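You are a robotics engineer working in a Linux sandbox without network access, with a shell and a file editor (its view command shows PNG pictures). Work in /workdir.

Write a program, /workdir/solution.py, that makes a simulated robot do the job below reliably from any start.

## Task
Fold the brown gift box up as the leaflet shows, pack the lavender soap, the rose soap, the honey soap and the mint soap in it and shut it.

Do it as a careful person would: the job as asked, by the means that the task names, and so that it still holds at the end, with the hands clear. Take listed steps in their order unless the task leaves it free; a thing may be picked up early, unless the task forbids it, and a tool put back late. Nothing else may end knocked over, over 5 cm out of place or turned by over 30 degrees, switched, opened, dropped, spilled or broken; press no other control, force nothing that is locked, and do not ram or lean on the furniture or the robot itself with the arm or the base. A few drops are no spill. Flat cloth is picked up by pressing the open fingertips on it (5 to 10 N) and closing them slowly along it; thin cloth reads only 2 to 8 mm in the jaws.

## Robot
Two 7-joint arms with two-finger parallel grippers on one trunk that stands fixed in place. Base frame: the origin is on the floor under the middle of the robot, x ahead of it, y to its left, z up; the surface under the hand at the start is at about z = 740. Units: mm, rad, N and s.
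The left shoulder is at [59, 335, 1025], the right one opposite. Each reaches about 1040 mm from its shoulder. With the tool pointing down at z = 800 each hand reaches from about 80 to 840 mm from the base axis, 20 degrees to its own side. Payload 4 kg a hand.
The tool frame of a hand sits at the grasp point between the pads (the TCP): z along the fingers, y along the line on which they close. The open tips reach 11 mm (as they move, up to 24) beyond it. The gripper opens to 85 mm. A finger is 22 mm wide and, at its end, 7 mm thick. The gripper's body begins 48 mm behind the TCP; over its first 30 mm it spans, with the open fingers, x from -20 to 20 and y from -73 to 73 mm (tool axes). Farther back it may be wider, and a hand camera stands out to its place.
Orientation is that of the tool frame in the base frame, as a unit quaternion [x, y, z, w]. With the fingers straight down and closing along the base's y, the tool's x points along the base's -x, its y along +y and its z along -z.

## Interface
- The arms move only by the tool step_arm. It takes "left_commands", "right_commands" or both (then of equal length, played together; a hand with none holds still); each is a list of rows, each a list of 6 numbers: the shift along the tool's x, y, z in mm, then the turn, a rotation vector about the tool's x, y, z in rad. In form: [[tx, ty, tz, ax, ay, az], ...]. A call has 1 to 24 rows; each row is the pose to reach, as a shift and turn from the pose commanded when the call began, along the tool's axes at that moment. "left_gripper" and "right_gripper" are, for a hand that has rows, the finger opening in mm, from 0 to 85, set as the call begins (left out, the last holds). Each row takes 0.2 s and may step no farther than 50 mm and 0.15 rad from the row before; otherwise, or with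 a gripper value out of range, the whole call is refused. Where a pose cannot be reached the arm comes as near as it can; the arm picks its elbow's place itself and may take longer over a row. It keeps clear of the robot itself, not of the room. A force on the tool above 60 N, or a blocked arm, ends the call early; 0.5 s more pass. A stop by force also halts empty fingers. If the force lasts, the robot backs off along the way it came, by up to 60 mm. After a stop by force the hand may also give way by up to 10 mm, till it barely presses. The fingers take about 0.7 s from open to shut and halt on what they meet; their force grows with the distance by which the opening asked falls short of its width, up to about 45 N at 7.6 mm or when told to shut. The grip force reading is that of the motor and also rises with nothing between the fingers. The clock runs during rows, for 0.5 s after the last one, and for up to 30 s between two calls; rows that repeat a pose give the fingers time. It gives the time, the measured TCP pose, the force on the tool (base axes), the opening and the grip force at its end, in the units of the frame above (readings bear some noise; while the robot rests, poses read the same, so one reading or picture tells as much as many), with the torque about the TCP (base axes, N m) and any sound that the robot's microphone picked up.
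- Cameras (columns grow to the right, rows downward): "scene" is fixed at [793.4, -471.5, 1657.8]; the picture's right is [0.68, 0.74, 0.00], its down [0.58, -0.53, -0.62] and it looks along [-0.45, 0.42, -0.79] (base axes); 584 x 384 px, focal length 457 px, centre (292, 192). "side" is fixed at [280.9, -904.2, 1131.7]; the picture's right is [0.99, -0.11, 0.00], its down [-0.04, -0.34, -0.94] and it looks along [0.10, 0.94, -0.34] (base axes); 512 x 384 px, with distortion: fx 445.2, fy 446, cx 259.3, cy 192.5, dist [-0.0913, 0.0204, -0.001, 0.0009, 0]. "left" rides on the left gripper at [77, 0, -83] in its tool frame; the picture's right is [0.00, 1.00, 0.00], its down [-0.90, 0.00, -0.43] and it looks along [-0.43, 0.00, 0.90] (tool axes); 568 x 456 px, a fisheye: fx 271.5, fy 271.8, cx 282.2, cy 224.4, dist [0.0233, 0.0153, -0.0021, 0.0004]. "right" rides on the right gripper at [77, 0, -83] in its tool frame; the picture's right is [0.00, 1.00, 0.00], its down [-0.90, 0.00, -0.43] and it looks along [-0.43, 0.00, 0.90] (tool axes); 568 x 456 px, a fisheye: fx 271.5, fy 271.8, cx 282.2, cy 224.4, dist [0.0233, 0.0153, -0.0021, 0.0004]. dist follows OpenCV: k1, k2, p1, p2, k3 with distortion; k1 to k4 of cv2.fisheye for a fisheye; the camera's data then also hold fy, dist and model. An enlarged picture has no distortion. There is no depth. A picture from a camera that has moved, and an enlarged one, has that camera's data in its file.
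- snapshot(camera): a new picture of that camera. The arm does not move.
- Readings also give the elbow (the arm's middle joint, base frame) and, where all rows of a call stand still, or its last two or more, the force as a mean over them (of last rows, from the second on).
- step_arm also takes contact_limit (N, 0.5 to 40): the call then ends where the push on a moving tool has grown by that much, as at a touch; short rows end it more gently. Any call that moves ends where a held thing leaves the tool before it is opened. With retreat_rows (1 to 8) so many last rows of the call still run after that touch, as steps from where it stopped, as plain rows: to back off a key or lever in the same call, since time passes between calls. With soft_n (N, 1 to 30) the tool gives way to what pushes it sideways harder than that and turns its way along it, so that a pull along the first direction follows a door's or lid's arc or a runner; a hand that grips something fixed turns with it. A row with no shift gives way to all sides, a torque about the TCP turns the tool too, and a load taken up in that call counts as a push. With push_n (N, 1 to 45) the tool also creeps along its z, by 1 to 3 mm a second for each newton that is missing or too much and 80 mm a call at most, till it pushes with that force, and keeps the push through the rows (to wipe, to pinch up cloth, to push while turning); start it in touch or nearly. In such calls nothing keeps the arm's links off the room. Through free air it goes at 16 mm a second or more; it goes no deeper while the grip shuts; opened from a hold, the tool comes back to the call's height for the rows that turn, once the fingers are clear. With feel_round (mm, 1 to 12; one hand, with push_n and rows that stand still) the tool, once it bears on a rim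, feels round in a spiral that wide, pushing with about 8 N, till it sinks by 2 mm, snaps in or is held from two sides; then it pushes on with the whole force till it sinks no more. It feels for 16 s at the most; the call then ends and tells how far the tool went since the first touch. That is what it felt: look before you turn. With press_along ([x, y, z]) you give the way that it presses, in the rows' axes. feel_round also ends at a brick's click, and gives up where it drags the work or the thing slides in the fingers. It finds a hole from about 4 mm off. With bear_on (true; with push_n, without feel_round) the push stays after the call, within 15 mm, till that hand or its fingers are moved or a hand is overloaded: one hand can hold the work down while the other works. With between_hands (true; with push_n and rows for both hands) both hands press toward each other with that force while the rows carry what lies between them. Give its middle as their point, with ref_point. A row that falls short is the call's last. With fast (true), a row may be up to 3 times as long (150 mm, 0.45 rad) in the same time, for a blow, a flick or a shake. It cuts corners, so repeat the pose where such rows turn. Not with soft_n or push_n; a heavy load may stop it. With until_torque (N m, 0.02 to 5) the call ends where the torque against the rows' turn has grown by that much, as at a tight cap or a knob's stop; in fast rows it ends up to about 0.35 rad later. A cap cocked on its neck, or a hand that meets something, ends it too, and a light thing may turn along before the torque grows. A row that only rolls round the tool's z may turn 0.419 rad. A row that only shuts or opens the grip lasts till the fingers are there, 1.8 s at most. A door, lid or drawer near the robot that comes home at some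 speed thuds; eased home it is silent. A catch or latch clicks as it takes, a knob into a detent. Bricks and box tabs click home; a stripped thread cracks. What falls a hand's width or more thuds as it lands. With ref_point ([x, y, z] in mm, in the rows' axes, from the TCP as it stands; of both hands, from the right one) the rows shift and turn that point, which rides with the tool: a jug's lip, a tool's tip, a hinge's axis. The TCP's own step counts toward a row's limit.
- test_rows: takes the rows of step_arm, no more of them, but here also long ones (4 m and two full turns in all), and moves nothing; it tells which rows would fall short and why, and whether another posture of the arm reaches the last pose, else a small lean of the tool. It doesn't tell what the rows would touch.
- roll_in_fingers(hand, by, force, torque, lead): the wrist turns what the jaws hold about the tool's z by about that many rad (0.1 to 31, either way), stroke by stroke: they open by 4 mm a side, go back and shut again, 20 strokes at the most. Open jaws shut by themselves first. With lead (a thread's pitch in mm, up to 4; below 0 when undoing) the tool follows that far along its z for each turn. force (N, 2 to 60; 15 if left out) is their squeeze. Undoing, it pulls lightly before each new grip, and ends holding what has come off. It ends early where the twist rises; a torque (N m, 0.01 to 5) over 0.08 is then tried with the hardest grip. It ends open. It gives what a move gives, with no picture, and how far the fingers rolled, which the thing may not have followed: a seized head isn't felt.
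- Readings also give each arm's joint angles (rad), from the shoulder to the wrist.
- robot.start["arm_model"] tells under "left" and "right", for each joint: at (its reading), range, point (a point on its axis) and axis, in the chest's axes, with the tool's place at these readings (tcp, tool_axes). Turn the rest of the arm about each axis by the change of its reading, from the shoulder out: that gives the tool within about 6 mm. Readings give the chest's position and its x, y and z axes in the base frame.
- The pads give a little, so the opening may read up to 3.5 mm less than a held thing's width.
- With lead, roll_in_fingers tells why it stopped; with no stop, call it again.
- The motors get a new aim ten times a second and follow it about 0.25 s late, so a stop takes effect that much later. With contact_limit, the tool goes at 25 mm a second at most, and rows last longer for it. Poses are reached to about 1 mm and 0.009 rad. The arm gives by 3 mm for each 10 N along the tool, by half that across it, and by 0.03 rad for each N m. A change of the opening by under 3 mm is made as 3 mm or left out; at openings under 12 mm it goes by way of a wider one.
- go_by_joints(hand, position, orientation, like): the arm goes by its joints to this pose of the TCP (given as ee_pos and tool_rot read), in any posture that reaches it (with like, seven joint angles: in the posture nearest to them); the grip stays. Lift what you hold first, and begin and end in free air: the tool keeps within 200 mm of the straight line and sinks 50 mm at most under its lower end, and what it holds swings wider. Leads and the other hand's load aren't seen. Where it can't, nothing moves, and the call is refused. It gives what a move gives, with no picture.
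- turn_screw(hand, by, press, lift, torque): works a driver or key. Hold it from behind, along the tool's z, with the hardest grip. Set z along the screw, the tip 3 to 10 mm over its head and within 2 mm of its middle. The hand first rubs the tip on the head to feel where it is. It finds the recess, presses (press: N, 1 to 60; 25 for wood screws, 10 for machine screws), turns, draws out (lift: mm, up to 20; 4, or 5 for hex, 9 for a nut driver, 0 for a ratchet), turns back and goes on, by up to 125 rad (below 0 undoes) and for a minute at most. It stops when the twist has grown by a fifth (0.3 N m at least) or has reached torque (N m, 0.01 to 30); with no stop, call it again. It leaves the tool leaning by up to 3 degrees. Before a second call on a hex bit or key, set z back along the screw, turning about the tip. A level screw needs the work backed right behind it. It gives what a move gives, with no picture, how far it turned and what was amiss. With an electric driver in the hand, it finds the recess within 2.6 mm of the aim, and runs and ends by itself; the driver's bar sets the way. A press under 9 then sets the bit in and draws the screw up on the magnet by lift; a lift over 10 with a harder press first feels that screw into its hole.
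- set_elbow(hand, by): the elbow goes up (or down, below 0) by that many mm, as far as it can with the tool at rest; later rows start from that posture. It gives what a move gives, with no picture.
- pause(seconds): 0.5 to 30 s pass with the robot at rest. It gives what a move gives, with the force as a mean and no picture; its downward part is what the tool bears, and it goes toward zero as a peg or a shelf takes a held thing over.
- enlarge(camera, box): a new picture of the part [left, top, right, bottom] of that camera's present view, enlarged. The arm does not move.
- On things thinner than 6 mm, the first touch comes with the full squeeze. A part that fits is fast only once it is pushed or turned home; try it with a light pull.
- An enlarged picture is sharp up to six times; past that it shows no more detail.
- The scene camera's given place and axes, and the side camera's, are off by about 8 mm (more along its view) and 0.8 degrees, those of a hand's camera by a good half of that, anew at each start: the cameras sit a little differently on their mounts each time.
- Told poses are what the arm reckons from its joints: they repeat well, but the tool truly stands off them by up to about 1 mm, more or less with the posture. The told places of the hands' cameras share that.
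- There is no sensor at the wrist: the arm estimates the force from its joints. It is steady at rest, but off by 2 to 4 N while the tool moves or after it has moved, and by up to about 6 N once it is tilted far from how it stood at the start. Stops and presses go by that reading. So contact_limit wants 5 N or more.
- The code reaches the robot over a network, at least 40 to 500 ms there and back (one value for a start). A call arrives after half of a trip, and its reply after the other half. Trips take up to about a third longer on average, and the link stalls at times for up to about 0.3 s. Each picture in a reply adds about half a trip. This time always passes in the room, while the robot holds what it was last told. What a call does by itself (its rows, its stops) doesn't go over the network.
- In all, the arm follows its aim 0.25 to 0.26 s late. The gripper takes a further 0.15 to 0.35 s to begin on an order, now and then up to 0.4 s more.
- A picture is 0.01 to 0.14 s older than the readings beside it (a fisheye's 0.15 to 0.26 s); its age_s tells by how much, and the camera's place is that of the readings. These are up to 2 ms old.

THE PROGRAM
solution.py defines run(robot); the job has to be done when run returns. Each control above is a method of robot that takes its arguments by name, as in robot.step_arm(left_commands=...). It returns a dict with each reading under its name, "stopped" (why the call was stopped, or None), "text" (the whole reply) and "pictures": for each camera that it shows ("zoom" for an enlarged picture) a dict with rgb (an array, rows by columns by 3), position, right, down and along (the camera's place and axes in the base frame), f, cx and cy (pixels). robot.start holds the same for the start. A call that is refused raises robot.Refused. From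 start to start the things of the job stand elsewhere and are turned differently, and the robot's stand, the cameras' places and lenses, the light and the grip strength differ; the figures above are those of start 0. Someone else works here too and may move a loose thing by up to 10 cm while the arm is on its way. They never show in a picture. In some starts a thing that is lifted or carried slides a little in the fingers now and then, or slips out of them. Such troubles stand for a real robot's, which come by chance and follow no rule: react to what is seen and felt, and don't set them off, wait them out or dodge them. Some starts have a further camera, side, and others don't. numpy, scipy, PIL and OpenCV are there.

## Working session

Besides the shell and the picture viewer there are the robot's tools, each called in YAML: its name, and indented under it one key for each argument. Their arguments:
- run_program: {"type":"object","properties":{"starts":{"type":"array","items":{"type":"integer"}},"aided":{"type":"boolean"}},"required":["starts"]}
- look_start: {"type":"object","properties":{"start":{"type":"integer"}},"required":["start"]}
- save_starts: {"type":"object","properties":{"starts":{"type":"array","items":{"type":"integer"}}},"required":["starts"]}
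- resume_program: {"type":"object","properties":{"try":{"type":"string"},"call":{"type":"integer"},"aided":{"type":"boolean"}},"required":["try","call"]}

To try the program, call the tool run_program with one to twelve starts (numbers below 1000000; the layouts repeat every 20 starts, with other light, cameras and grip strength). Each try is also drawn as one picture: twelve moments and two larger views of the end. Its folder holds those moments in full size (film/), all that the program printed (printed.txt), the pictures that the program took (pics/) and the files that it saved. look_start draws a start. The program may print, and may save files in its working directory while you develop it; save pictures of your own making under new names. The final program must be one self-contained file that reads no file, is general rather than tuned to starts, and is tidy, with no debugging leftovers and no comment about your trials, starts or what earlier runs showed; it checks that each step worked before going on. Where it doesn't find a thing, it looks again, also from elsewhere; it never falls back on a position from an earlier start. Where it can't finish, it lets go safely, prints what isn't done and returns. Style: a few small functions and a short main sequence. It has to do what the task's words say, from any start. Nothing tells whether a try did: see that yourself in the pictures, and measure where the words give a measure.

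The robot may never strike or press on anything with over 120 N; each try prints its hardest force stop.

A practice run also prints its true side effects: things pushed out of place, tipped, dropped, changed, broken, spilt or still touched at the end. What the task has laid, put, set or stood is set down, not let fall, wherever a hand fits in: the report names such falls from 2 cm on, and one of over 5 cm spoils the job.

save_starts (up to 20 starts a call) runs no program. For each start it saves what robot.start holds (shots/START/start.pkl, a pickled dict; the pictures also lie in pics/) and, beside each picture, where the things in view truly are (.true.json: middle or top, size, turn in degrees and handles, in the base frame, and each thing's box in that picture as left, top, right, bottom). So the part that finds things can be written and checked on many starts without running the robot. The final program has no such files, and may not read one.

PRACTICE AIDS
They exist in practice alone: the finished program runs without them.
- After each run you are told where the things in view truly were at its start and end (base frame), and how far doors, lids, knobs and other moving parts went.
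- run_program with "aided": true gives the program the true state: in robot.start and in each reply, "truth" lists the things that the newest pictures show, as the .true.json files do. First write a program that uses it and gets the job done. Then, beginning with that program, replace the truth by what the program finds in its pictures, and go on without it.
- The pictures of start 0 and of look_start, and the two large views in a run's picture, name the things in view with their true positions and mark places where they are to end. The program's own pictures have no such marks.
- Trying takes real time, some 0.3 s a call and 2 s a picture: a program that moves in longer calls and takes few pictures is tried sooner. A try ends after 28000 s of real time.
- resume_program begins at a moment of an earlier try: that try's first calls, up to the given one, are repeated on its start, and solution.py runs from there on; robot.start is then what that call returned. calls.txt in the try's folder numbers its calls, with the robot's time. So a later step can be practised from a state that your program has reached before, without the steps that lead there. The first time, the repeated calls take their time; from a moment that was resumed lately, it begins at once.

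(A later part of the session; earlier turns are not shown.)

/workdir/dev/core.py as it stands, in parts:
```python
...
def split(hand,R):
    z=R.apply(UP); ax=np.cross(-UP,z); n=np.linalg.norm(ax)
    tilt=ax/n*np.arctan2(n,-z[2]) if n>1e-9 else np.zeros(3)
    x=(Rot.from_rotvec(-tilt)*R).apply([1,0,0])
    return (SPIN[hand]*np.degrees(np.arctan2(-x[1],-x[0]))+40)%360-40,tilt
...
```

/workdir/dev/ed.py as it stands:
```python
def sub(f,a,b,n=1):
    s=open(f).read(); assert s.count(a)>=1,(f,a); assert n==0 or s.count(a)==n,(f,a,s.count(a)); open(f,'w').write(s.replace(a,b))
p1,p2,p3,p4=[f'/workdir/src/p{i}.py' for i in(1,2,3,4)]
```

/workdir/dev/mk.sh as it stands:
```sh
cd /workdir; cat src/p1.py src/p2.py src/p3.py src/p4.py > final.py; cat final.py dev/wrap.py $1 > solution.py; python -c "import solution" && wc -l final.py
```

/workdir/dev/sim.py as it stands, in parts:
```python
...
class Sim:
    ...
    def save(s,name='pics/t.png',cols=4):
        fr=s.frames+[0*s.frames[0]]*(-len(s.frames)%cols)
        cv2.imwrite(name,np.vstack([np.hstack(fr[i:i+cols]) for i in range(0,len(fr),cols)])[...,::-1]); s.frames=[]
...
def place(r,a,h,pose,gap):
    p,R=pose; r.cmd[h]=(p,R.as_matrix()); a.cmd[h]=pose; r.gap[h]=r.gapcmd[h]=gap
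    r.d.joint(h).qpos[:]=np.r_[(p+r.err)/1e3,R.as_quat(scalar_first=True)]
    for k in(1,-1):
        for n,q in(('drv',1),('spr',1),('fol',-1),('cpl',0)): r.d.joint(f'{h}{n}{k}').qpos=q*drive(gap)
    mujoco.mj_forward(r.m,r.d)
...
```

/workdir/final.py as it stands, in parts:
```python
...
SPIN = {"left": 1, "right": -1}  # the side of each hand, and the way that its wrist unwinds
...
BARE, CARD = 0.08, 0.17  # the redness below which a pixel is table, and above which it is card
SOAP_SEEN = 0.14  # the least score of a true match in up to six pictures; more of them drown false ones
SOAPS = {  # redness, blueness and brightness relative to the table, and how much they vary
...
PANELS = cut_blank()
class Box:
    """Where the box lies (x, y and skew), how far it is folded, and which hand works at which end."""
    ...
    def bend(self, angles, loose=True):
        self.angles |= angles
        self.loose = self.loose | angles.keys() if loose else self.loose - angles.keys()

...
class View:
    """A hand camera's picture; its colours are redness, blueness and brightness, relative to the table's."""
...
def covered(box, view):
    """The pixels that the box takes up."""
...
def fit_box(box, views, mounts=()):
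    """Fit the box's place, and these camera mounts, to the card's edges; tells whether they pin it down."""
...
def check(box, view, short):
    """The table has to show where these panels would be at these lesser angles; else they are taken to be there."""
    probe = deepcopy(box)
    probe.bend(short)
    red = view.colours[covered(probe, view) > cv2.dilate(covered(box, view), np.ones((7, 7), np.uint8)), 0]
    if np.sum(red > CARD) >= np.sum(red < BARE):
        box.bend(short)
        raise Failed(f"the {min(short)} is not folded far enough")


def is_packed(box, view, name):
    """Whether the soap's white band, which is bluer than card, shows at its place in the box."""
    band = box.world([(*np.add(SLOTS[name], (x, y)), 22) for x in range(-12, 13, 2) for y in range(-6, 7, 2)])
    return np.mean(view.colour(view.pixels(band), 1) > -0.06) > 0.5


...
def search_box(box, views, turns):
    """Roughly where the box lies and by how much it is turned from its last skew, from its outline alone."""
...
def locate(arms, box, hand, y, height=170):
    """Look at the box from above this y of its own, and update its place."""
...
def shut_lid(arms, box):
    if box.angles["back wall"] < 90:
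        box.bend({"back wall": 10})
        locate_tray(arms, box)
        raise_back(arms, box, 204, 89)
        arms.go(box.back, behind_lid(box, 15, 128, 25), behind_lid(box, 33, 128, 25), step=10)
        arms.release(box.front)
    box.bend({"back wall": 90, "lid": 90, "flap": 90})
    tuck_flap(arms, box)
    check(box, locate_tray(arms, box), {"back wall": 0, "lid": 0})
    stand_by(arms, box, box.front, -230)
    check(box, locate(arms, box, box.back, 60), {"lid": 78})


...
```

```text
truly, at the end (base frame, mm): brown gift box middle [460.0, 57.0, 741.0], turned -180.0 degrees; lavender soap middle [430.0, 87.0, 752.0], turned -89.0 degrees; brown gift box inside top [460.0, 55.0, 743.0], turned -180.0 degrees; rose soap middle [431.0, 25.0, 752.0], turned -89.0 degrees; honey soap middle [488.0, 88.0, 752.0], turned 90.0 degrees; mint soap middle [487.0, 25.0, 752.0], turned -90.0 degrees; brown gift box wall top middle [460.0, 136.0, 793.0], turned to 87.0 degrees (shut 90.0, open 0.0); brown gift box front wall middle [460.0, 139.0, 767.0], turned to 89.4 degrees (shut 90.0, open 0.0); brown gift box inner wall middle [460.0, 132.0, 768.0], turned to 92.1 degrees (shut 90.0, open 0.0); brown gift box right front ear middle [413.0, 135.0, 767.0], turned to 89.6 degrees (shut 90.0, open 0.0); brown gift box lid flap middle [460.0, 127.0, 767.0], turned to 85.7 degrees (shut 90.0, open 0.0); brown gift box left front ear middle [508.0, 136.0, 767.0], turned to 89.6 degrees (shut 90.0, open 0.0); brown gift box lid middle [460.0, 50.0, 790.0], turned to 94.1 degrees (shut 90.0, open 0.0); brown gift box right side middle [384.0, 57.0, 767.0], turned to 89.8 degrees (shut 90.0, open 0.0); brown gift box right lid wing middle [390.0, 53.0, 770.0], turned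 to 95.3 degrees (shut 90.0, open 0.0); brown gift box left side middle [537.0, 57.0, 767.0], turned to 89.6 degrees (shut 90.0, open 0.0)
truly, parts that move: brown gift box left lid wing turns from 90 (shut) to 0 (open) degrees: 0 at the start, 0 to 162.3 on the way, 96.2 at the end; brown gift box lid flap turns from 90 (shut) to 0 (open) degrees: 0 at the start, 0 to 100.6 on the way, 85.7 at the end; brown gift box wall top turns from 90 (shut) to 0 (open) degrees: -0 at the start, -0 to 97.1 on the way, 87 at the end; brown gift box front wall turns from 90 (shut) to 0 (open) degrees: -0 at the start, -0 to 90.6 on the way, 89.4 at the end; brown gift box inner wall turns from 90 (shut) to 0 (open) degrees: 0 at the start, 0 to 109.2 on the way, 92.1 at the end; brown gift box left front ear turns from 90 (shut) to 0 (open) degrees: -0 at the start, -0 to 133.5 on the way, 89.6 at the end; brown gift box lid turns from 90 (shut) to 0 (open) degrees: 0 at the start, -0.8 to 94.1 on the way, 94.1 at the end; brown gift box right front ear turns from 90 (shut) to 0 (open) degrees: -0 at the start, -0 to 133.5 on the way, 89.6 at the end
clear_way: the rose soap slipped out of the fingers

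start 226: the program ran to its end; ended at 976 s after 496 calls; force stops 0; side effects: none; picture: runs/044_start226/film.png
truly, at the start (base frame, mm): brown gift box middle [439.0, -4.0, 741.0], turned -163.0 degrees; lavender soap middle [424.0, 295.0, 749.0], turned -60.0 degrees; brown gift box inside top [440.0, -6.0, 743.0], turned -163.0 degrees; rose soap middle [564.0, 237.0, 749.0], turned 124.0 degrees; honey soap middle [482.0, -421.0, 749.0], turned -132.0 degrees; mint soap middle [274.0, -300.0, 749.0], turned 26.0 degrees; brown gift box lid middle [500.0, -205.0, 741.0], turned to 0.0 degrees (shut 90.0, open 0.0); brown gift box lid flap middle [528.0, -298.0, 741.0], turned to 0.0 degrees (shut 90.0, open 0.0); brown gift box right lid wing middle [413.0, -234.0, 741.0], turned to 0.0 degrees (shut 90.0, open 0.0); brown gift box left lid wing middle [589.0, -182.0, 741.0], turned to 0.0 degrees (shut 90.0, open 0.0); brown gift box back wall middle [470.0, -107.0, 741.0], turned to -0.0 degrees (shut 90.0, open 0.0); brown gift box right back ear middle [373.0, -136.0, 741.0], turned to 0.0 degrees (shut 90.0, open 0.0); brown gift box left back ear middle [568.0, -77.0, 741.0], turned to 0.0 degrees (shut 90.0, open 0.0); brown gift box wall top middle [400.0, 126.0, 741.0], turned to -0.0 degrees (shut 90.0, open 0.0); brown gift box inner wall middle [392.0, 153.0, 741.0], turned to 0.0 degrees (shut 90.0, open 0.0); brown gift box front wall middle [409.0, 98.0, 741.0], turned to -0.0 degrees (shut 90.0, open 0.0)
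truly, at the end (base frame, mm): brown gift box middle [460.0, 56.0, 741.0], turned -179.0 degrees; lavender soap middle [433.0, 87.0, 752.0], turned 91.0 degrees; brown gift box inside top [460.0, 55.0, 743.0], turned -179.0 degrees; rose soap middle [433.0, 24.0, 752.0], turned -89.0 degrees; honey soap middle [491.0, 87.0, 752.0], turned 91.0 degrees; mint soap middle [491.0, 25.0, 752.0], turned -89.0 degrees; brown gift box wall top middle [459.0, 135.0, 793.0], turned to 87.3 degrees (shut 90.0, open 0.0); brown gift box front wall middle [459.0, 138.0, 767.0], turned to 89.4 degrees (shut 90.0, open 0.0); brown gift box inner wall middle [459.0, 131.0, 768.0], turned to 91.9 degrees (shut 90.0, open 0.0); brown gift box right front ear middle [412.0, 134.0, 767.0], turned to 89.6 degrees (shut 90.0, open 0.0); brown gift box lid flap middle [459.0, 126.0, 766.0], turned to 85.3 degrees (shut 90.0, open 0.0); brown gift box left front ear middle [506.0, 135.0, 767.0], turned to 89.6 degrees (shut 90.0, open 0.0); brown gift box lid middle [460.0, 49.0, 790.0], turned to 94.4 degrees (shut 90.0, open 0.0); brown gift box right side middle [383.0, 55.0, 767.0], turned to 89.7 degrees (shut 90.0, open 0.0); brown gift box right lid wing middle [390.0, 51.0, 770.0], turned to 95.5 degrees (shut 90.0, open 0.0); brown gift box left side middle [536.0, 57.0, 767.0], turned to 89.6 degrees (shut 90.0, open 0.0)
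truly, parts that move: brown gift box lid turns from 90 (shut) to 0 (open) degrees: 0 at the start, -1 to 94.4 on the way, 94.4 at the end; brown gift box lid flap turns from 90 (shut) to 0 (open) degrees: 0 at the start, 0 to 100.5 on the way, 85.3 at the end; brown gift box right lid wing turns from 90 (shut) to 0 (open) degrees: 0 at the start, 0 to 161.3 on the way, 95.5 at the end; brown gift box left lid wing turns from 90 (shut) to 0 (open) degrees: 0 at the start, 0 to 161 on the way, 95.3 at the end; brown gift box back wall turns from 90 (shut) to 0 (open) degrees: -0 at the start, -0.2 to 90.8 on the way, 87.7 at the end; brown gift box right back ear turns from 90 (shut) to 0 (open) degrees: 0 at the start, 0 to 168 on the way, 90.1 at the end; brown gift box left back ear turns from 90 (shut) to 0 (open) degrees: 0 at the start, -0.1 to 169.5 on the way, 90.1 at the end; brown gift box wall top turns from 90 (shut) to 0 (open) degrees: -0 at the start, -0 to 96.9 on the way, 87.3 at the end

start 247: the program ran to its end; ended at 853 s after 480 calls; force stops 0; side effects: none; picture: runs/044_start247/film.png
truly, at the start (base frame, mm): brown gift box middle [605.0, -7.0, 741.0], turned -170.0 degrees; lavender soap middle [536.0, 240.0, 749.0], turned 2.0 degrees; brown gift box inside top [605.0, -8.0, 743.0], turned -170.0 degrees; rose soap middle [635.0, 290.0, 749.0], turned 55.0 degrees; honey soap middle [372.0, -317.0, 749.0], turned -64.0 degrees; mint soap middle [662.0, -406.0, 749.0], turned 122.0 degrees; brown gift box inner wall middle [575.0, 155.0, 741.0], turned to 0.0 degrees (shut 90.0, open 0.0); brown gift box right lid wing middle [554.0, -232.0, 741.0], turned to 0.0 degrees (shut 90.0, open 0.0); brown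 gift box wall top middle [580.0, 127.0, 741.0], turned to -0.0 degrees (shut 90.0, open 0.0); brown gift box right front ear middle [485.0, 81.0, 741.0], turned to -0.0 degrees (shut 90.0, open 0.0); brown gift box front wall middle [586.0, 99.0, 741.0], turned to -0.0 degrees (shut 90.0, open 0.0); brown gift box right back ear middle [524.0, -130.0, 741.0], turned to 0.0 degrees (shut 90.0, open 0.0); brown gift box lid middle [643.0, -212.0, 741.0], turned to 0.0 degrees (shut 90.0, open 0.0); brown gift box left front ear middle [686.0, 118.0, 741.0], turned to -0.0 degrees (shut 90.0, open 0.0); brown gift box lid flap middle [661.0, -308.0, 741.0], turned to 0.0 degrees (shut 90.0, open 0.0); brown gift box back wall middle [625.0, -112.0, 741.0], turned to -0.0 degrees (shut 90.0, open 0.0)
truly, at the end (base frame, mm): brown gift box middle [470.0, 47.0, 741.0], turned 180.0 degrees; lavender soap middle [443.0, 79.0, 752.0], turned 90.0 degrees; brown gift box inside top [470.0, 45.0, 743.0], turned 180.0 degrees; rose soap middle [442.0, 15.0, 752.0], turned 90.0 degrees; honey soap middle [500.0, 78.0, 752.0], turned -90.0 degrees; mint soap middle [500.0, 15.0, 752.0], turned 90.0 degrees; brown gift box wall top middle [470.0, 125.0, 793.0], turned to 87.4 degrees (shut 90.0, open 0.0); brown gift box front wall middle [470.0, 129.0, 767.0], turned to 89.4 degrees (shut 90.0, open 0.0); brown gift box right front ear middle [423.0, 125.0, 767.0], turned to 89.6 degrees (shut 90.0, open 0.0); brown gift box inner wall middle [470.0, 121.0, 768.0], turned to 91.8 degrees (shut 90.0, open 0.0); brown gift box lid flap middle [470.0, 117.0, 766.0], turned to 85.3 degrees (shut 90.0, open 0.0); brown gift box left front ear middle [517.0, 125.0, 767.0], turned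 to 89.6 degrees (shut 90.0, open 0.0); brown gift box lid middle [470.0, 40.0, 790.0], turned to 94.4 degrees (shut 90.0, open 0.0); brown gift box right side middle [393.0, 47.0, 767.0], turned to 89.7 degrees (shut 90.0, open 0.0); brown gift box right lid wing middle [399.0, 42.0, 770.0], turned to 94.9 degrees (shut 90.0, open 0.0); brown gift box back wall middle [470.0, -36.0, 767.0], turned to 87.7 degrees (shut 90.0, open 0.0)
truly, parts that move: brown gift box inner wall turns from 90 (shut) to 0 (open) degrees: 0 at the start, 0 to 109.4 on the way, 91.8 at the end; brown gift box right lid wing turns from 90 (shut) to 0 (open) degrees: 0 at the start, 0 to 160.7 on the way, 94.9 at the end; brown gift box wall top turns from 90 (shut) to 0 (open) degrees: -0 at the start, -0 to 96.9 on the way, 87.4 at the end; brown gift box right front ear turns from 90 (shut) to 0 (open) degrees: -0 at the start, -0.8 to 131.5 on the way, 89.6 at the end; brown gift box front wall turns from 90 (shut) to 0 (open) degrees: -0 at the start, -0.1 to 90.6 on the way, 89.4 at the end; brown gift box right back ear turns from 90 (shut) to 0 (open) degrees: 0 at the start, -0.8 to 168.7 on the way, 89.6 at the end; brown gift box lid turns from 90 (shut) to 0 (open) degrees: 0 at the start, -0.9 to 94.4 on the way, 94.4 at the end; brown gift box left front ear turns from 90 (shut) to 0 (open) degrees: -0 at the start, -0 to 131.7 on the way, 89.6 at the end

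start 268: the program ran to its end; ended at 950 s after 482 calls; force stops 0; side effects: none; picture: runs/044_start268/film.png
truly, at the start (base frame, mm): brown gift box middle [385.0, -134.0, 741.0], turned -27.0 degrees; lavender soap middle [480.0, 421.0, 749.0], turned -8.0 degrees; brown gift box inside top [386.0, -133.0, 743.0], turned -27.0 degrees; rose soap middle [416.0, 284.0, 749.0], turned -36.0 degrees; honey soap middle [659.0, -374.0, 749.0], turned 170.0 degrees; mint soap middle [360.0, -416.0, 749.0], turned -132.0 degrees; brown gift box lid flap middle [526.0, 138.0, 741.0], turned to 0.0 degrees (shut 90.0, open 0.0); brown gift box right front ear middle [427.0, -276.0, 741.0], turned to -0.0 degrees (shut 90.0, open 0.0); brown gift box lid middle [481.0, 52.0, 741.0], turned to 0.0 degrees (shut 90.0, open 0.0); brown gift box right side middle [476.0, -181.0, 741.0], turned to -0.0 degrees (shut 90.0, open 0.0); brown gift box left lid wing middle [401.0, 97.0, 741.0], turned to 0.0 degrees (shut 90.0, open 0.0); brown gift box right lid wing middle [564.0, 13.0, 741.0], turned to 0.0 degrees (shut 90.0, open 0.0); brown gift box front wall middle [336.0, -229.0, 741.0], turned to -0.0 degrees (shut 90.0, open 0.0); brown gift box wall top middle [323.0, -255.0, 741.0], turned to -0.0 degrees (shut 90.0, open 0.0); brown gift box inner wall middle [310.0, -280.0, 741.0], turned to 0.0 degrees (shut 90.0, open 0.0); brown gift box right back ear middle [525.0, -86.0, 741.0], turned to 0.0 degrees (shut 90.0, open 0.0)
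truly, at the end (base frame, mm): brown gift box middle [459.0, -57.0, 741.0], turned 0.0 degrees; lavender soap middle [429.0, -89.0, 752.0], turned 91.0 degrees; brown gift box inside top [459.0, -55.0, 743.0], turned 0.0 degrees; rose soap middle [430.0, -26.0, 752.0], turned 90.0 degrees; honey soap middle [487.0, -91.0, 752.0], turned 90.0 degrees; mint soap middle [487.0, -29.0, 752.0], turned 90.0 degrees; brown gift box wall top middle [459.0, -136.0, 793.0], turned to 87.5 degrees (shut 90.0, open 0.0); brown gift box front wall middle [459.0, -139.0, 767.0], turned to 89.4 degrees (shut 90.0, open 0.0); brown gift box inner wall middle [459.0, -132.0, 768.0], turned to 91.7 degrees (shut 90.0, open 0.0); brown gift box left front ear middle [412.0, -136.0, 767.0], turned to 89.6 degrees (shut 90.0, open 0.0); brown gift box lid flap middle [459.0, -127.0, 767.0], turned to 85.6 degrees (shut 90.0, open 0.0); brown gift box right front ear middle [507.0, -135.0, 767.0], turned to 89.6 degrees (shut 90.0, open 0.0); brown gift box lid middle [459.0, -50.0, 790.0], turned to 94.1 degrees (shut 90.0, open 0.0); brown gift box left side middle [382.0, -57.0, 767.0], turned to 89.7 degrees (shut 90.0, open 0.0); brown gift box left lid wing middle [388.0, -53.0, 770.0], turned to 93.7 degrees (shut 90.0, open 0.0); brown gift box right side middle [535.0, -57.0, 767.0], turned to 89.6 degrees (shut 90.0, open 0.0)
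truly, parts that move: brown gift box lid flap turns from 90 (shut) to 0 (open) degrees: 0 at the start, 0 to 100.6 on the way, 85.6 at the end; brown gift box right front ear turns from 90 (shut) to 0 (open) degrees: -0 at the start, -0 to 129.8 on the way, 89.6 at the end; brown gift box lid turns from 90 (shut) to 0 (open) degrees: 0 at the start, -1 to 94.1 on the way, 94.1 at the end; brown gift box right side turns from 90 (shut) to 0 (open) degrees: -0 at the start, -0 to 133.3 on the way, 89.6 at the end; brown gift box left lid wing turns from 90 (shut) to 0 (open) degrees: 0 at the start, 0 to 158.2 on the way, 93.7 at the end; brown gift box right lid wing turns from 90 (shut) to 0 (open) degrees: 0 at the start, 0 to 160.2 on the way, 94.8 at the end; brown gift box front wall turns from 90 (shut) to 0 (open) degrees: -0 at the start, -0 to 90.6 on the way, 89.4 at the end; brown gift box wall top turns from 90 (shut) to 0 (open) degrees: -0 at the start, -0 to 97.3 on the way, 87.5 at the end

start 289: the program ran to its end; ended at 1249 s after 654 calls; force stops 0; side effects: none; picture: runs/044_start289/film.png
truly, at the start (base frame, mm): brown gift box middle [612.0, 56.0, 741.0], turned 162.0 degrees; lavender soap middle [653.0, 399.0, 749.0], turned 107.0 degrees; brown gift box inside top [612.0, 55.0, 743.0], turned 162.0 degrees; rose soap middle [527.0, 395.0, 749.0], turned -163.0 degrees; honey soap middle [818.0, -217.0, 749.0], turned -115.0 degrees; mint soap middle [422.0, -303.0, 749.0], turned 85.0 degrees; brown gift box right front ear middle [548.0, 190.0, 741.0], turned to -0.0 degrees (shut 90.0, open 0.0); brown gift box lid flap middle [520.0, -236.0, 741.0], turned to 0.0 degrees (shut 90.0, open 0.0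); brown gift box lid middle [549.0, -143.0, 741.0], turned to 0.0 degrees (shut 90.0, open 0.0); brown gift box right lid wing middle [461.0, -119.0, 741.0], turned to 0.0 degrees (shut 90.0, open 0.0); brown gift box right side middle [515.0, 87.0, 741.0], turned to -0.0 degrees (shut 90.0, open 0.0); brown gift box wall top middle [654.0, 186.0, 741.0], turned to -0.0 degrees (shut 90.0, open 0.0); brown gift box front wall middle [645.0, 159.0, 741.0], turned to -0.0 degrees (shut 90.0, open 0.0); brown gift box inner wall middle [662.0, 213.0, 741.0], turned to 0.0 degrees (shut 90.0, open 0.0); brown gift box left lid wing middle [636.0, -174.0, 741.0], turned to 0.0 degrees (shut 90.0, open 0.0); brown gift box back wall middle [580.0, -46.0, 741.0], turned to -0.0 degrees (shut 90.0, open 0.0)
truly, at the end (base frame, mm): brown gift box middle [524.0, 63.0, 741.0], turned 179.0 degrees; lavender soap middle [497.0, 92.0, 752.0], turned -91.0 degrees; brown gift box inside top [524.0, 61.0, 743.0], turned 179.0 degrees; rose soap middle [496.0, 32.0, 752.0], turned -91.0 degrees; honey soap middle [555.0, 91.0, 752.0], turned 89.0 degrees; mint soap middle [553.0, 30.0, 752.0], turned 88.0 degrees; brown gift box lid middle [524.0, 56.0, 790.0], turned to 93.8 degrees (shut 90.0, open 0.0); brown gift box back wall middle [522.0, -20.0, 767.0], turned to 87.7 degrees (shut 90.0, open 0.0); brown gift box left back ear middle [570.0, -16.0, 767.0], turned to 90.3 degrees (shut 90.0, open 0.0); brown gift box right back ear middle [474.0, -14.0, 767.0], turned to 90.6 degrees (shut 90.0, open 0.0); brown gift box left lid wing middle [594.0, 57.0, 771.0], turned to 94.4 degrees (shut 90.0, open 0.0); brown gift box right lid wing middle [453.0, 60.0, 771.0],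 turned to 93.2 degrees (shut 90.0, open 0.0); brown gift box left side middle [601.0, 61.0, 767.0], turned to 89.5 degrees (shut 90.0, open 0.0); brown gift box right side middle [447.0, 64.0, 767.0], turned to 89.9 degrees (shut 90.0, open 0.0); brown gift box wall top middle [525.0, 141.0, 793.0], turned to 87.7 degrees (shut 90.0, open 0.0); brown gift box lid flap middle [525.0, 133.0, 768.0], turned to 86.0 degrees (shut 90.0, open 0.0)
truly, parts that move: brown gift box right front ear turns from 90 (shut) to 0 (open) degrees: -0 at the start, -0 to 132.4 on the way, 89.6 at the end; brown gift box lid flap turns from 90 (shut) to 0 (open) degrees: 0 at the start, 0 to 102 on the way, 86 at the end; brown gift box lid turns from 90 (shut) to 0 (open) degrees: 0 at the start, -1 to 93.8 on the way, 93.8 at the end; brown gift box right lid wing turns from 90 (shut) to 0 (open) degrees: 0 at the start, 0 to 157.7 on the way, 93.2 at the end; brown gift box right side turns from 90 (shut) to 0 (open) degrees: -0 at the start, -0 to 133.7 on the way, 89.9 at the end; brown gift box wall top turns from 90 (shut) to 0 (open) degrees: -0 at the start, -0 to 97 on the way, 87.7 at the end; brown gift box front wall turns from 90 (shut) to 0 (open) degrees: -0 at the start, -0 to 90.6 on the way, 89.4 at the end; brown gift box inner wall turns from 90 (shut) to 0 (open) degrees: 0 at the start, 0 to 108.7 on the way, 91.5 at the end
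pack_soaps: the rose soap slipped out of the fingers
shut_lid: the lid is not folded far enough
shut_lid: the lid is not folded far enough
shut_lid: the lid is not folded far enough
shut_lid: the lid is not folded far enough
shut_lid: the lid is not folded far enough
shut_lid: the lid is not folded far enough
shut_lid: the lid is not folded far enough
shut_lid: the lid is not folded far enough
The box is not finished: shut_lid and the steps after it are left undone
```

```bash
cd /workdir; ls runs/044_start289/pics | tail -50 | tr '\n' ' '; ls runs/044_start289 runs/044_start247; tail -5 runs/044_start289/calls.txt
```

```text
439_left.json 439_left.png 445_left.json 445_left.png 459_left.json 459_left.png 465_right.json 465_right.png 481_right.json 481_right.png 495_left.json 495_left.png 501_right.json 501_right.png 515_left.json 515_left.png 519_left.json 519_left.png 549_left.json 549_left.png 553_right.json 553_right.png 572_left.json 572_left.png 576_right.json 576_right.png 595_left.json 595_left.png 599_right.json 599_right.png 618_left.json 618_left.png 622_right.json 622_right.png 641_left.json 641_left.png 645_right.json 645_right.png 664_left.json 664_left.png 668_right.json 668_right.png 687_left.json 687_left.png 691_right.json 691_right.png 710_left.json 710_left.png 714_right.json 714_right.png runs/044_start247:
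calls.txt
film
film.png
pics
printed.txt
solution.py

runs/044_start289:
calls.txt
film
film.png
pics
printed.txt
solution.py
650 1245.4 s step_arm
651 1247.2 s step_arm
652 1248.4 s pause
653 1248.5 s snapshot
654 1249.4 s step_arm
```

View /workdir/runs/044_start289/film.png

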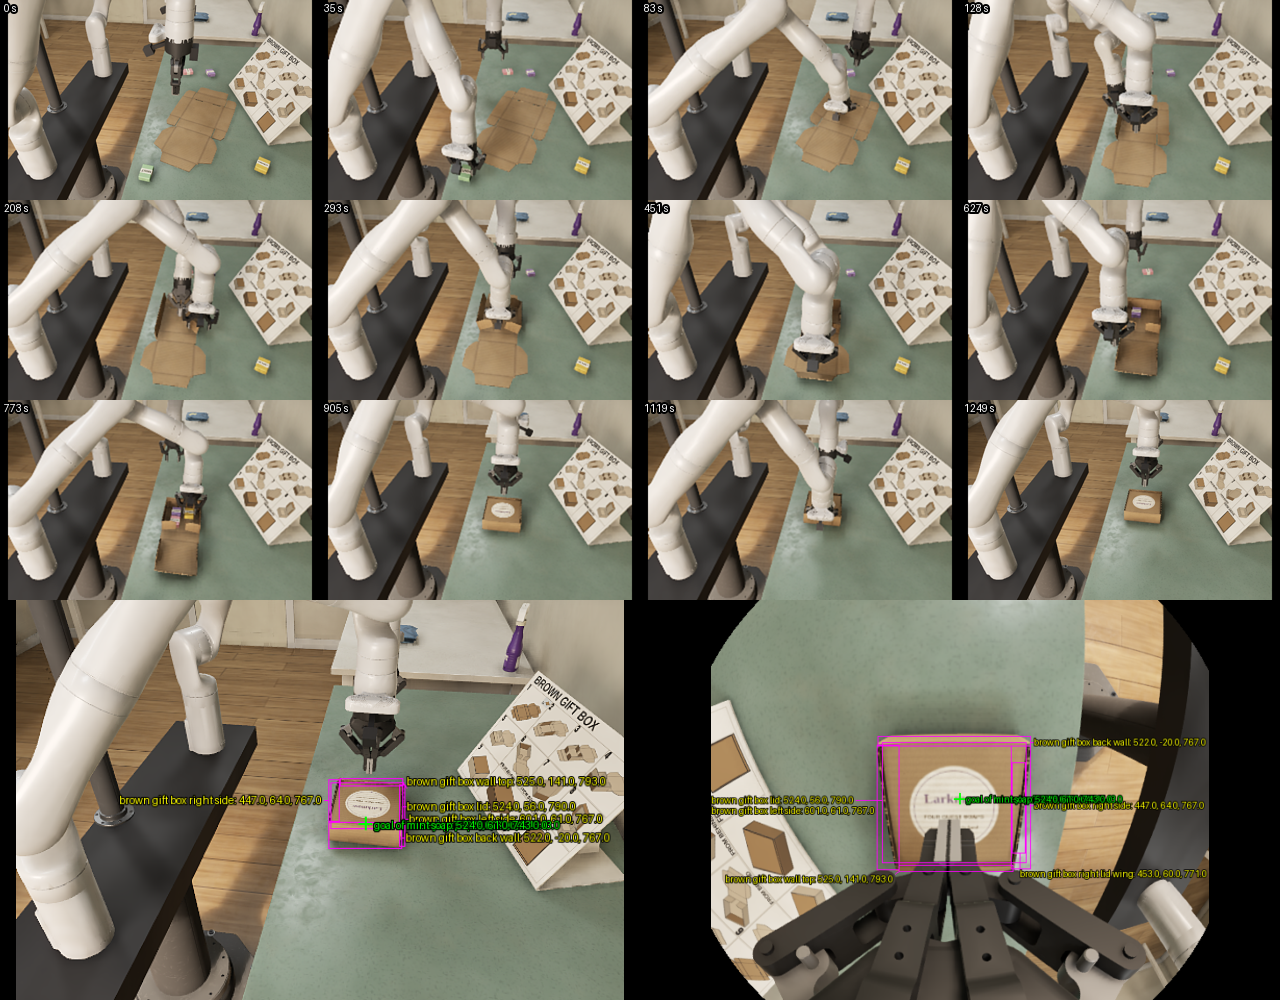

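```bash
cd /workdir && cat runs/044_start289/pics/553_right.json; cat > dev/v20.py <<'EOF'
import sys, glob, json, os
sys.path.insert(0, '/workdir')
import numpy as np, cv2
from PIL import Image
from final import *
def load(f):
    p = json.load(open(f)); p = {k: np.array(v) if isinstance(v, list) else v for k, v in p.items()}
    p['rgb'] = np.array(Image.open(f[:-5] + '.png').convert('RGB')); return p
def setup(run):
    fs = [f for f in sorted(glob.glob(f'{run}/pics/*.json')) if 'true' not in f and not os.path.basename(f).startswith('000') and f.split('_')[-1] in ('left.json', 'right.json')]
    mount = {h: np.zeros(6) for h in SPIN}
    view = lambda f: View(load(f), mount[f.split('_')[-1][:-5]])
    views = [view(f) for f in fs[:6]]
    x, y, turn = search_box(Box("left", (500, 0, 0)), views, range(-90, 270, 3))
    box = Box("left", (x, y, turn)) if turn < 90 else Box("right", (x, y, turn - 180))
    fit_box(box, views, list(mount.values()))
    return box, fs, view
def shut(box):
    box.bend({k: 90 for k in PANELS if k != 'bottom'})
    box.loose = PANELS.keys() - {"bottom", "near side", "far side", "front wall", "wall top"}
if __name__ == '__main__':
    tiles = []
    for run in sorted(glob.glob(f'runs/{sys.argv[1]}_start*')):
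        box, fs, view = setup(run); shut(box)
        v = view(fs[-1]); eye = v.picture['position']
        box.place = np.array([eye[0], eye[1] + SPIN[box.front] * 137, 0.])
        box.place = np.array(search_box(box, [v], range(-6, 7, 3))); ok = fit_box(box, [v])
        out = [run, ok, box.place.round()]
        for vv, short in ((view(fs[-2]), {"back wall": 0, "lid": 0}), (v, {"lid": 78})):
            probe = deepcopy(box); probe.bend(short)
            m = covered(probe, vv) > cv2.dilate(covered(box, vv), np.ones((7, 7), np.uint8))
            red = vv.colours[m, 0]; out += [(int(m.sum()), int(np.sum(red > CARD)), int(np.sum(red < BARE)))]
        print(*out)
        im = v.picture['rgb'].copy(); im[m & (v.colours[..., 0] > CARD)] = (255, 0, 0); im[m & (v.colours[..., 0] < BARE)] = (0, 0, 255)
        tiles.append(im[120:400, 150:420])
    tiles += [tiles[0] * 0] * (-len(tiles) % 5)
    Image.fromarray(np.vstack([np.hstack(tiles[i:i + 5]) for i in range(0, len(tiles), 5)])).save('pics/t.png')
EOF
python dev/v20.py 044
```

```text
{"position": [525.5, -128.0, 1016.6], "right": [-1.0, 0.0065, 0.0016], "down": [0.0066, 0.9015, 0.4328], "along": [0.0015, 0.4328, -0.9015], "f": 271.5, "cx": 282.2, "cy": 224.4, "fy": 271.8, "dist": [0.0233, 0.0153, -0.0021, 0.0004], "model": "fisheye", "age_s": 0.208}runs/044_start100 True [458.  62.   0.] (12886, 0, 5089) (1468, 0, 673)
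runs/044_start121 True [468.  47.  -1.] (13532, 0, 4551) (1445, 0, 589)
runs/044_start142 True [518.   6.  -0.] (13419, 0, 3475) (1333, 0, 730)
runs/044_start163 True [474.  45.  -0.] (12963, 30, 4558) (1391, 0, 312)
runs/044_start184 True [469.  45.   1.] (12660, 18, 4183) (1349, 0, 284)
runs/044_start205 True [461.  58.   1.] (13065, 0, 6223) (1334, 0, 821)
runs/044_start226 True [461.  55.   0.] (12835, 1, 4393) (1494, 0, 679)
runs/044_start247 True [470.  46.  -0.] (12535, 2, 5391) (1340, 0, 413)
runs/044_start268 True [459. -55.   0.] (12520, 0, 5404) (1334, 0, 755)
runs/044_start289 True [525.  63.  -1.] (13224, 6, 5902) (1260, 230, 158)
```

View /workdir/pics/t.png

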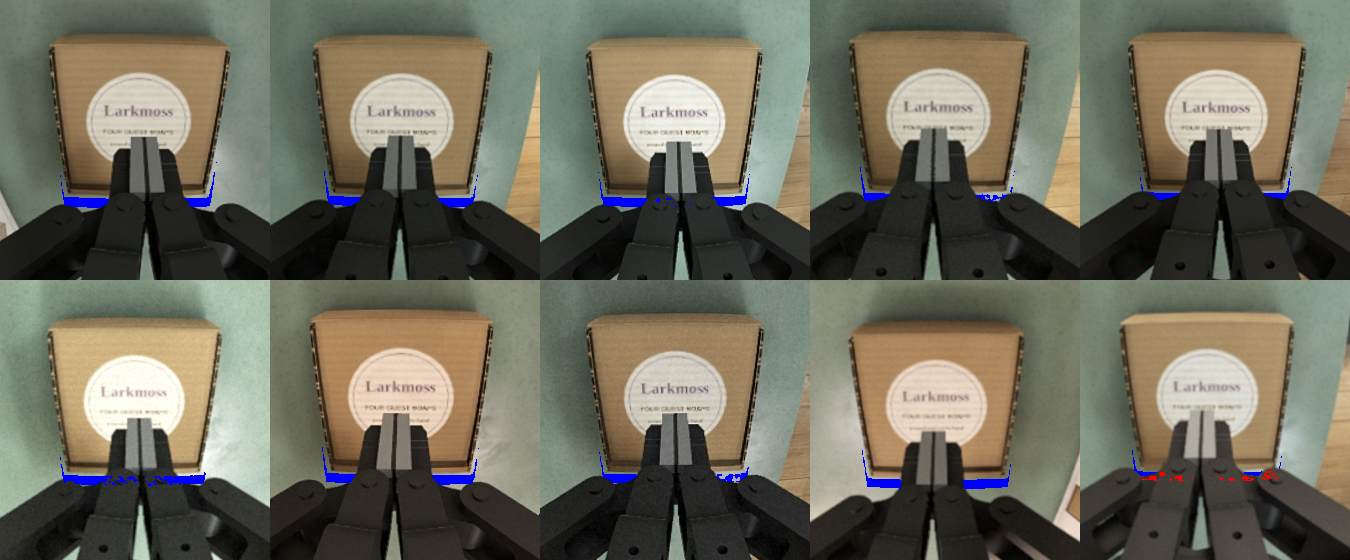

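```bash
cd /workdir && cat > dev/v21.py <<'EOF'
import sys; sys.path.insert(0, '/workdir/dev')
from v20 import *
for run in sorted(glob.glob('runs/044_start*')) + sorted(glob.glob('runs/040_start*')):
    fs = [f for f in sorted(glob.glob(f'{run}/pics/*.json')) if 'true' not in f and f.split('_')[-1] in ('left.json', 'right.json')]
    v = View(load(fs[-1]), np.zeros(6)); c = v.colours
    links = c[335:440, 215:355].reshape(-1, 3); links = links[links[:, 0] > CARD]
    # card in all other pictures: upper part, near the middle
    cs = []
    for f in fs[8:-2:4]:
        c = View(load(f), np.zeros(6)).colours[120:290, 215:340].reshape(-1, 3); cs.append(c[c[:, 0] > CARD])
    cs = np.vstack(cs)
    print(run, 'links', len(links), np.percentile(links[:, 1], [1, 50]).round(2) if len(links) else '', ' card', np.percentile(cs[:, 1], [10, 50, 80]).round(2))
EOF
python dev/v21.py
```

```text
runs/044_start100 links 0   card [-0.24 -0.17 -0.15]
runs/044_start121 links 7 [-0.14 -0.12]  card [-0.2  -0.17 -0.15]
runs/044_start142 links 0   card [-0.2  -0.16 -0.15]
runs/044_start163 links 33 [-0.18 -0.11]  card [-0.2  -0.17 -0.15]
runs/044_start184 links 9 [0.03 0.04]  card [-0.21 -0.17 -0.15]
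runs/044_start205 links 0   card [-0.2  -0.17 -0.14]
runs/044_start226 links 1 [0.04 0.04]  card [-0.2  -0.17 -0.15]
runs/044_start247 links 16 [0.1  0.15]  card [-0.21 -0.17 -0.15]
runs/044_start268 links 86 [0.02 0.06]  card [-0.21 -0.17 -0.15]
runs/044_start289 links 4968 [-0.01  0.03]  card [-0.22 -0.17 -0.14]
runs/040_start30 links 0   card [-0.22 -0.17 -0.15]
runs/040_start31 links 75 [-0.21 -0.16]  card [-0.21 -0.16 -0.14]
runs/040_start32 links 0   card [-0.2  -0.16 -0.15]
runs/040_start34 links 0   card [-0.21 -0.16 -0.13]
runs/040_start41 links 2611 [0.02 0.06]  card [-0.19 -0.16 -0.14]
runs/040_start43 links 63 [-0.17 -0.11]  card [-0.2  -0.17 -0.15]
runs/040_start44 links 0   card [-0.21 -0.17 -0.15]
runs/040_start46 links 0   card [-0.21 -0.17 -0.15]
```

```bash
cd /workdir && cat > /tmp/e2.py <<'EOF'
exec(open('dev/ed.py').read())
sub(p1, '''SOAP_SEEN = 0.14''', '''GREY = -0.06  # the blueness above which a pixel is white or grey rather than card
SOAP_SEEN = 0.14''')
sub(p2, '''    red = view.colours[covered(probe, view) > cv2.dilate(covered(box, view), np.ones((7, 7), np.uint8)), 0]
    if np.sum(red > CARD) >= np.sum(red < BARE):''', '''    red, blue, _ = view.colours[covered(probe, view) > cv2.dilate(covered(box, view), np.ones((7, 7), np.uint8))].T
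    if np.sum((red > CARD) & (blue < GREY)) >= np.sum(red < BARE):''')
sub(p2, '''    """Whether the soap's white band, which is bluer than card, shows at its place in the box."""''', '''    """Whether the soap's white band shows at its place in the box."""''')
sub(p2, ''', 1) > -0.06) > 0.5''', ''', 1) > GREY) > 0.5''')
sub(p3, '''locate(arms, box, box.back, 60), {"lid": 78})''', '''locate(arms, box, box.back, 20), {"lid": 78})''')
EOF
python /tmp/e2.py && sh dev/mk.sh && cp final.py solution.py && cp final.py dev/final_045.py && awk 'length>120' solution.py
```

```text
1090 final.py
```

run_program:
  starts: [289,310,331,352,373,394,415,436,457,478,499]

```text
start 289: the program ran to its end; ended at 890 s after 491 calls; force stops 0; side effects: none; picture: runs/045_start289/film.png
truly, at the start (base frame, mm): brown gift box middle [612.0, 56.0, 741.0], turned 162.0 degrees; lavender soap middle [653.0, 399.0, 749.0], turned 107.0 degrees; brown gift box inside top [612.0, 55.0, 743.0], turned 162.0 degrees; rose soap middle [527.0, 395.0, 749.0], turned -163.0 degrees; honey soap middle [818.0, -217.0, 749.0], turned -115.0 degrees; mint soap middle [422.0, -303.0, 749.0], turned 85.0 degrees; brown gift box right front ear middle [548.0, 190.0, 741.0], turned to -0.0 degrees (shut 90.0, open 0.0); brown gift box lid flap middle [520.0, -236.0, 741.0], turned to 0.0 degrees (shut 90.0, open 0.0); brown gift box lid middle [549.0, -143.0, 741.0], turned to 0.0 degrees (shut 90.0, open 0.0); brown gift box right lid wing middle [461.0, -119.0, 741.0], turned to 0.0 degrees (shut 90.0, open 0.0); brown gift box right side middle [515.0, 87.0, 741.0], turned to -0.0 degrees (shut 90.0, open 0.0); brown gift box wall top middle [654.0, 186.0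, 741.0], turned to -0.0 degrees (shut 90.0, open 0.0); brown gift box front wall middle [645.0, 159.0, 741.0], turned to -0.0 degrees (shut 90.0, open 0.0); brown gift box inner wall middle [662.0, 213.0, 741.0], turned to 0.0 degrees (shut 90.0, open 0.0); brown gift box left lid wing middle [636.0, -174.0, 741.0], turned to 0.0 degrees (shut 90.0, open 0.0); brown gift box back wall middle [580.0, -46.0, 741.0], turned to -0.0 degrees (shut 90.0, open 0.0)
truly, at the end (base frame, mm): brown gift box middle [525.0, 9.0, 741.0], turned 179.0 degrees; lavender soap middle [498.0, 40.0, 752.0], turned -90.0 degrees; brown gift box inside top [525.0, 8.0, 743.0], turned 179.0 degrees; rose soap middle [498.0, -23.0, 752.0], turned -90.0 degrees; honey soap middle [554.0, 40.0, 752.0], turned 89.0 degrees; mint soap middle [554.0, -23.0, 752.0], turned 89.0 degrees; brown gift box wall top middle [525.0, 88.0, 793.0], turned to 86.2 degrees (shut 90.0, open 0.0); brown gift box right front ear middle [478.0, 88.0, 767.0], turned to 89.6 degrees (shut 90.0, open 0.0); brown gift box front wall middle [525.0, 91.0, 767.0], turned to 89.4 degrees (shut 90.0, open 0.0); brown gift box inner wall middle [525.0, 84.0, 768.0], turned to 93.0 degrees (shut 90.0, open 0.0); brown gift box right back ear middle [476.0, -68.0, 767.0], turned to 90.7 degrees (shut 90.0, open 0.0); brown gift box lid flap middle [525.0, 79.0, 767.0], turned to 86.0 degrees (shut 90.0, open 0.0); brown gift box back wall middle [524.0, -73.0, 767.0], turned to 87.7 degrees (shut 90.0, open 0.0); brown gift box left front ear middle [573.0, 87.0, 767.0], turned to 89.6 degrees (shut 90.0, open 0.0); brown gift box left back ear middle [572.0, -69.0, 767.0], turned to 90.5 degrees (shut 90.0, open 0.0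); brown gift box right side middle [448.0, 10.0, 767.0], turned to 89.9 degrees (shut 90.0, open 0.0)
truly, parts that move: brown gift box right front ear turns from 90 (shut) to 0 (open) degrees: -0 at the start, -0 to 130.7 on the way, 89.6 at the end; brown gift box lid flap turns from 90 (shut) to 0 (open) degrees: 0 at the start, 0 to 101.6 on the way, 86 at the end; brown gift box lid turns from 90 (shut) to 0 (open) degrees: 0 at the start, -0.9 to 93.8 on the way, 93.8 at the end; brown gift box right lid wing turns from 90 (shut) to 0 (open) degrees: 0 at the start, 0 to 160.5 on the way, 94.8 at the end; brown gift box right side turns from 90 (shut) to 0 (open) degrees: -0 at the start, -0 to 134.1 on the way, 89.9 at the end; brown gift box wall top turns from 90 (shut) to 0 (open) degrees: -0 at the start, -0 to 97.2 on the way, 86.2 at the end; brown gift box front wall turns from 90 (shut) to 0 (open) degrees: -0 at the start, -0 to 90.6 on the way, 89.4 at the end; brown gift box inner wall turns from 90 (shut) to 0 (open) degrees: 0 at the start, 0 to 109.2 on the way, 93 at the end
pack_soaps: the mint soap is not in the fingers

start 310: the program ran to its end; ended at 835 s after 467 calls; force stops 0; side effects: none; picture: runs/045_start310/film.png
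truly, at the start (base frame, mm): brown gift box middle [571.0, 63.0, 741.0], turned 158.0 degrees; lavender soap middle [626.0, 404.0, 749.0], turned 150.0 degrees; brown gift box inside top [570.0, 62.0, 743.0], turned 158.0 degrees; rose soap middle [476.0, 404.0, 749.0], turned 137.0 degrees; honey soap middle [535.0, -335.0, 749.0], turned 131.0 degrees; mint soap middle [666.0, -197.0, 749.0], turned 141.0 degrees; brown gift box lid middle [492.0, -131.0, 741.0], turned to 0.0 degrees (shut 90.0, open 0.0); brown gift box left lid wing middle [576.0, -168.0, 741.0], turned to 0.0 degrees (shut 90.0, open 0.0); brown gift box back wall middle [530.0, -36.0, 741.0], turned to -0.0 degrees (shut 90.0, open 0.0); brown gift box left back ear middle [625.0, -74.0, 741.0], turned to 0.0 degrees (shut 90.0, open 0.0); brown gift box lid flap middle [455.0, -221.0, 741.0], turned to 0.0 degrees (shut 90.0, open 0.0); brown gift box right front ear middle [517.0, 201.0, 741.0], turned to -0.0 degrees (shut 90.0, open 0.0); brown gift box right lid wing middle [406.0, -99.0, 741.0], turned to 0.0 degrees (shut 90.0, open 0.0); brown gift box inner wall middle [633.0, 216.0, 741.0], turned to 0.0 degrees (shut 90.0, open 0.0); brown gift box right back ear middle [436.0, 3.0, 741.0], turned to 0.0 degrees (shut 90.0, open 0.0); brown gift box wall top middle [622.0, 189.0, 741.0], turned to -0.0 degrees (shut 90.0, open 0.0)
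truly, at the end (base frame, mm): brown gift box middle [465.0, 45.0, 741.0], turned 179.0 degrees; lavender soap middle [437.0, 76.0, 752.0], turned -90.0 degrees; brown gift box inside top [465.0, 43.0, 743.0], turned 179.0 degrees; rose soap middle [437.0, 15.0, 752.0], turned -90.0 degrees; honey soap middle [495.0, 74.0, 752.0], turned 90.0 degrees; mint soap middle [494.0, 12.0, 752.0], turned 90.0 degrees; brown gift box wall top middle [465.0, 123.0, 793.0], turned to 87.7 degrees (shut 90.0, open 0.0); brown gift box front wall middle [465.0, 127.0, 767.0], turned to 89.4 degrees (shut 90.0, open 0.0); brown gift box right front ear middle [418.0, 124.0, 767.0], turned to 89.6 degrees (shut 90.0, open 0.0); brown gift box inner wall middle [465.0, 119.0, 768.0], turned to 91.4 degrees (shut 90.0, open 0.0); brown gift box lid flap middle [465.0, 115.0, 768.0], turned to 85.9 degrees (shut 90.0, open 0.0); brown gift box left front ear middle [513.0, 123.0, 767.0], turned to 89.6 degrees (shut 90.0, open 0.0); brown gift box lid middle [465.0, 38.0, 790.0], turned to 93.8 degrees (shut 90.0, open 0.0); brown gift box back wall middle [464.0, -38.0, 767.0], turned to 87.6 degrees (shut 90.0, open 0.0); brown gift box right side middle [388.0, 45.0, 767.0], turned to 89.9 degrees (shut 90.0, open 0.0); brown gift box right lid wing middle [394.0, 41.0, 771.0], turned to 94.2 degrees (shut 90.0, open 0.0)
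truly, parts that move: brown gift box lid turns from 90 (shut) to 0 (open) degrees: 0 at the start, -0.9 to 93.8 on the way, 93.8 at the end; brown gift box left lid wing turns from 90 (shut) to 0 (open) degrees: 0 at the start, 0 to 161.9 on the way, 95.7 at the end; brown gift box back wall turns from 90 (shut) to 0 (open) degrees: -0 at the start, -0 to 90.8 on the way, 87.6 at the end; brown gift box left back ear turns from 90 (shut) to 0 (open) degrees: 0 at the start, -0.4 to 167.1 on the way, 89.6 at the end; brown gift box lid flap turns from 90 (shut) to 0 (open) degrees: 0 at the start, 0 to 100.2 on the way, 85.9 at the end; brown gift box right front ear turns from 90 (shut) to 0 (open) degrees: -0 at the start, -0 to 132.5 on the way, 89.6 at the end; brown gift box right lid wing turns from 90 (shut) to 0 (open) degrees: 0 at the start, 0 to 159.3 on the way, 94.2 at the end; brown gift box inner wall turns from 90 (shut) to 0 (open) degrees: 0 at the start, 0 to 108.5 on the way, 91.4 at the end

start 331: the program ran to its end; ended at 1038 s after 564 calls; force stops 0; side effects: none; picture: runs/045_start331/film.png
truly, at the start (base frame, mm): brown gift box middle [498.0, 64.0, 741.0], turned 149.0 degrees; lavender soap middle [391.0, 308.0, 749.0], turned 176.0 degrees; brown gift box inside top [498.0, 63.0, 743.0], turned 149.0 degrees; rose soap middle [676.0, 339.0, 749.0], turned 140.0 degrees; honey soap middle [471.0, -337.0, 749.0], turned 139.0 degrees; mint soap middle [581.0, -333.0, 749.0], turned -66.0 degrees; brown gift box right front ear middle [466.0, 209.0, 741.0], turned to -0.0 degrees (shut 90.0, open 0.0); brown gift box front wall middle [554.0, 156.0, 741.0], turned to -0.0 degrees (shut 90.0, open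 0.0); brown gift box wall top middle [568.0, 181.0, 741.0], turned to -0.0 degrees (shut 90.0, open 0.0); brown gift box left lid wing middle [468.0, -165.0, 741.0], turned to 0.0 degrees (shut 90.0, open 0.0); brown gift box inner wall middle [583.0, 205.0, 741.0], turned to 0.0 degrees (shut 90.0, open 0.0); brown gift box left back ear middle [531.0, -80.0, 741.0], turned to 0.0 degrees (shut 90.0, open 0.0); brown gift box right side middle [411.0, 117.0, 741.0], turned to -0.0 degrees (shut 90.0, open 0.0); brown gift box lid middle [391.0, -115.0, 741.0], turned to 0.0 degrees (shut 90.0, open 0.0); brown gift box back wall middle [443.0, -28.0, 741.0], turned to -0.0 degrees (shut 90.0, open 0.0); brown gift box left front ear middle [641.0, 104.0, 741.0], turned to -0.0 degrees (shut 90.0, open 0.0)
truly, at the end (base frame, mm): brown gift box middle [478.0, 38.0, 741.0], turned -179.0 degrees; lavender soap middle [450.0, 67.0, 752.0], turned -91.0 degrees; brown gift box inside top [478.0, 36.0, 743.0], turned -179.0 degrees; rose soap middle [451.0, 4.0, 752.0], turned -89.0 degrees; honey soap middle [508.0, 66.0, 752.0], turned 89.0 degrees; mint soap middle [510.0, 4.0, 752.0], turned -89.0 degrees; brown gift box wall top middle [477.0, 117.0, 793.0], turned to 87.4 degrees (shut 90.0, open 0.0); brown gift box front wall middle [477.0, 120.0, 767.0], turned to 89.4 degrees (shut 90.0, open 0.0); brown gift box right front ear middle [430.0, 116.0, 767.0], turned to 89.6 degrees (shut 90.0, open 0.0); brown gift box inner wall middle [477.0, 113.0, 768.0], turned to 91.8 degrees (shut 90.0, open 0.0); brown gift box lid flap middle [477.0, 108.0, 767.0], turned to 85.6 degrees (shut 90.0, open 0.0); brown gift box left front ear middle [525.0, 117.0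, 767.0], turned to 89.6 degrees (shut 90.0, open 0.0); brown gift box back wall middle [479.0, -45.0, 767.0], turned to 87.7 degrees (shut 90.0, open 0.0); brown gift box lid middle [478.0, 31.0, 790.0], turned to 94.2 degrees (shut 90.0, open 0.0); brown gift box right back ear middle [431.0, -41.0, 767.0], turned to 89.5 degrees (shut 90.0, open 0.0); brown gift box right side middle [401.0, 37.0, 767.0], turned to 89.9 degrees (shut 90.0, open 0.0)
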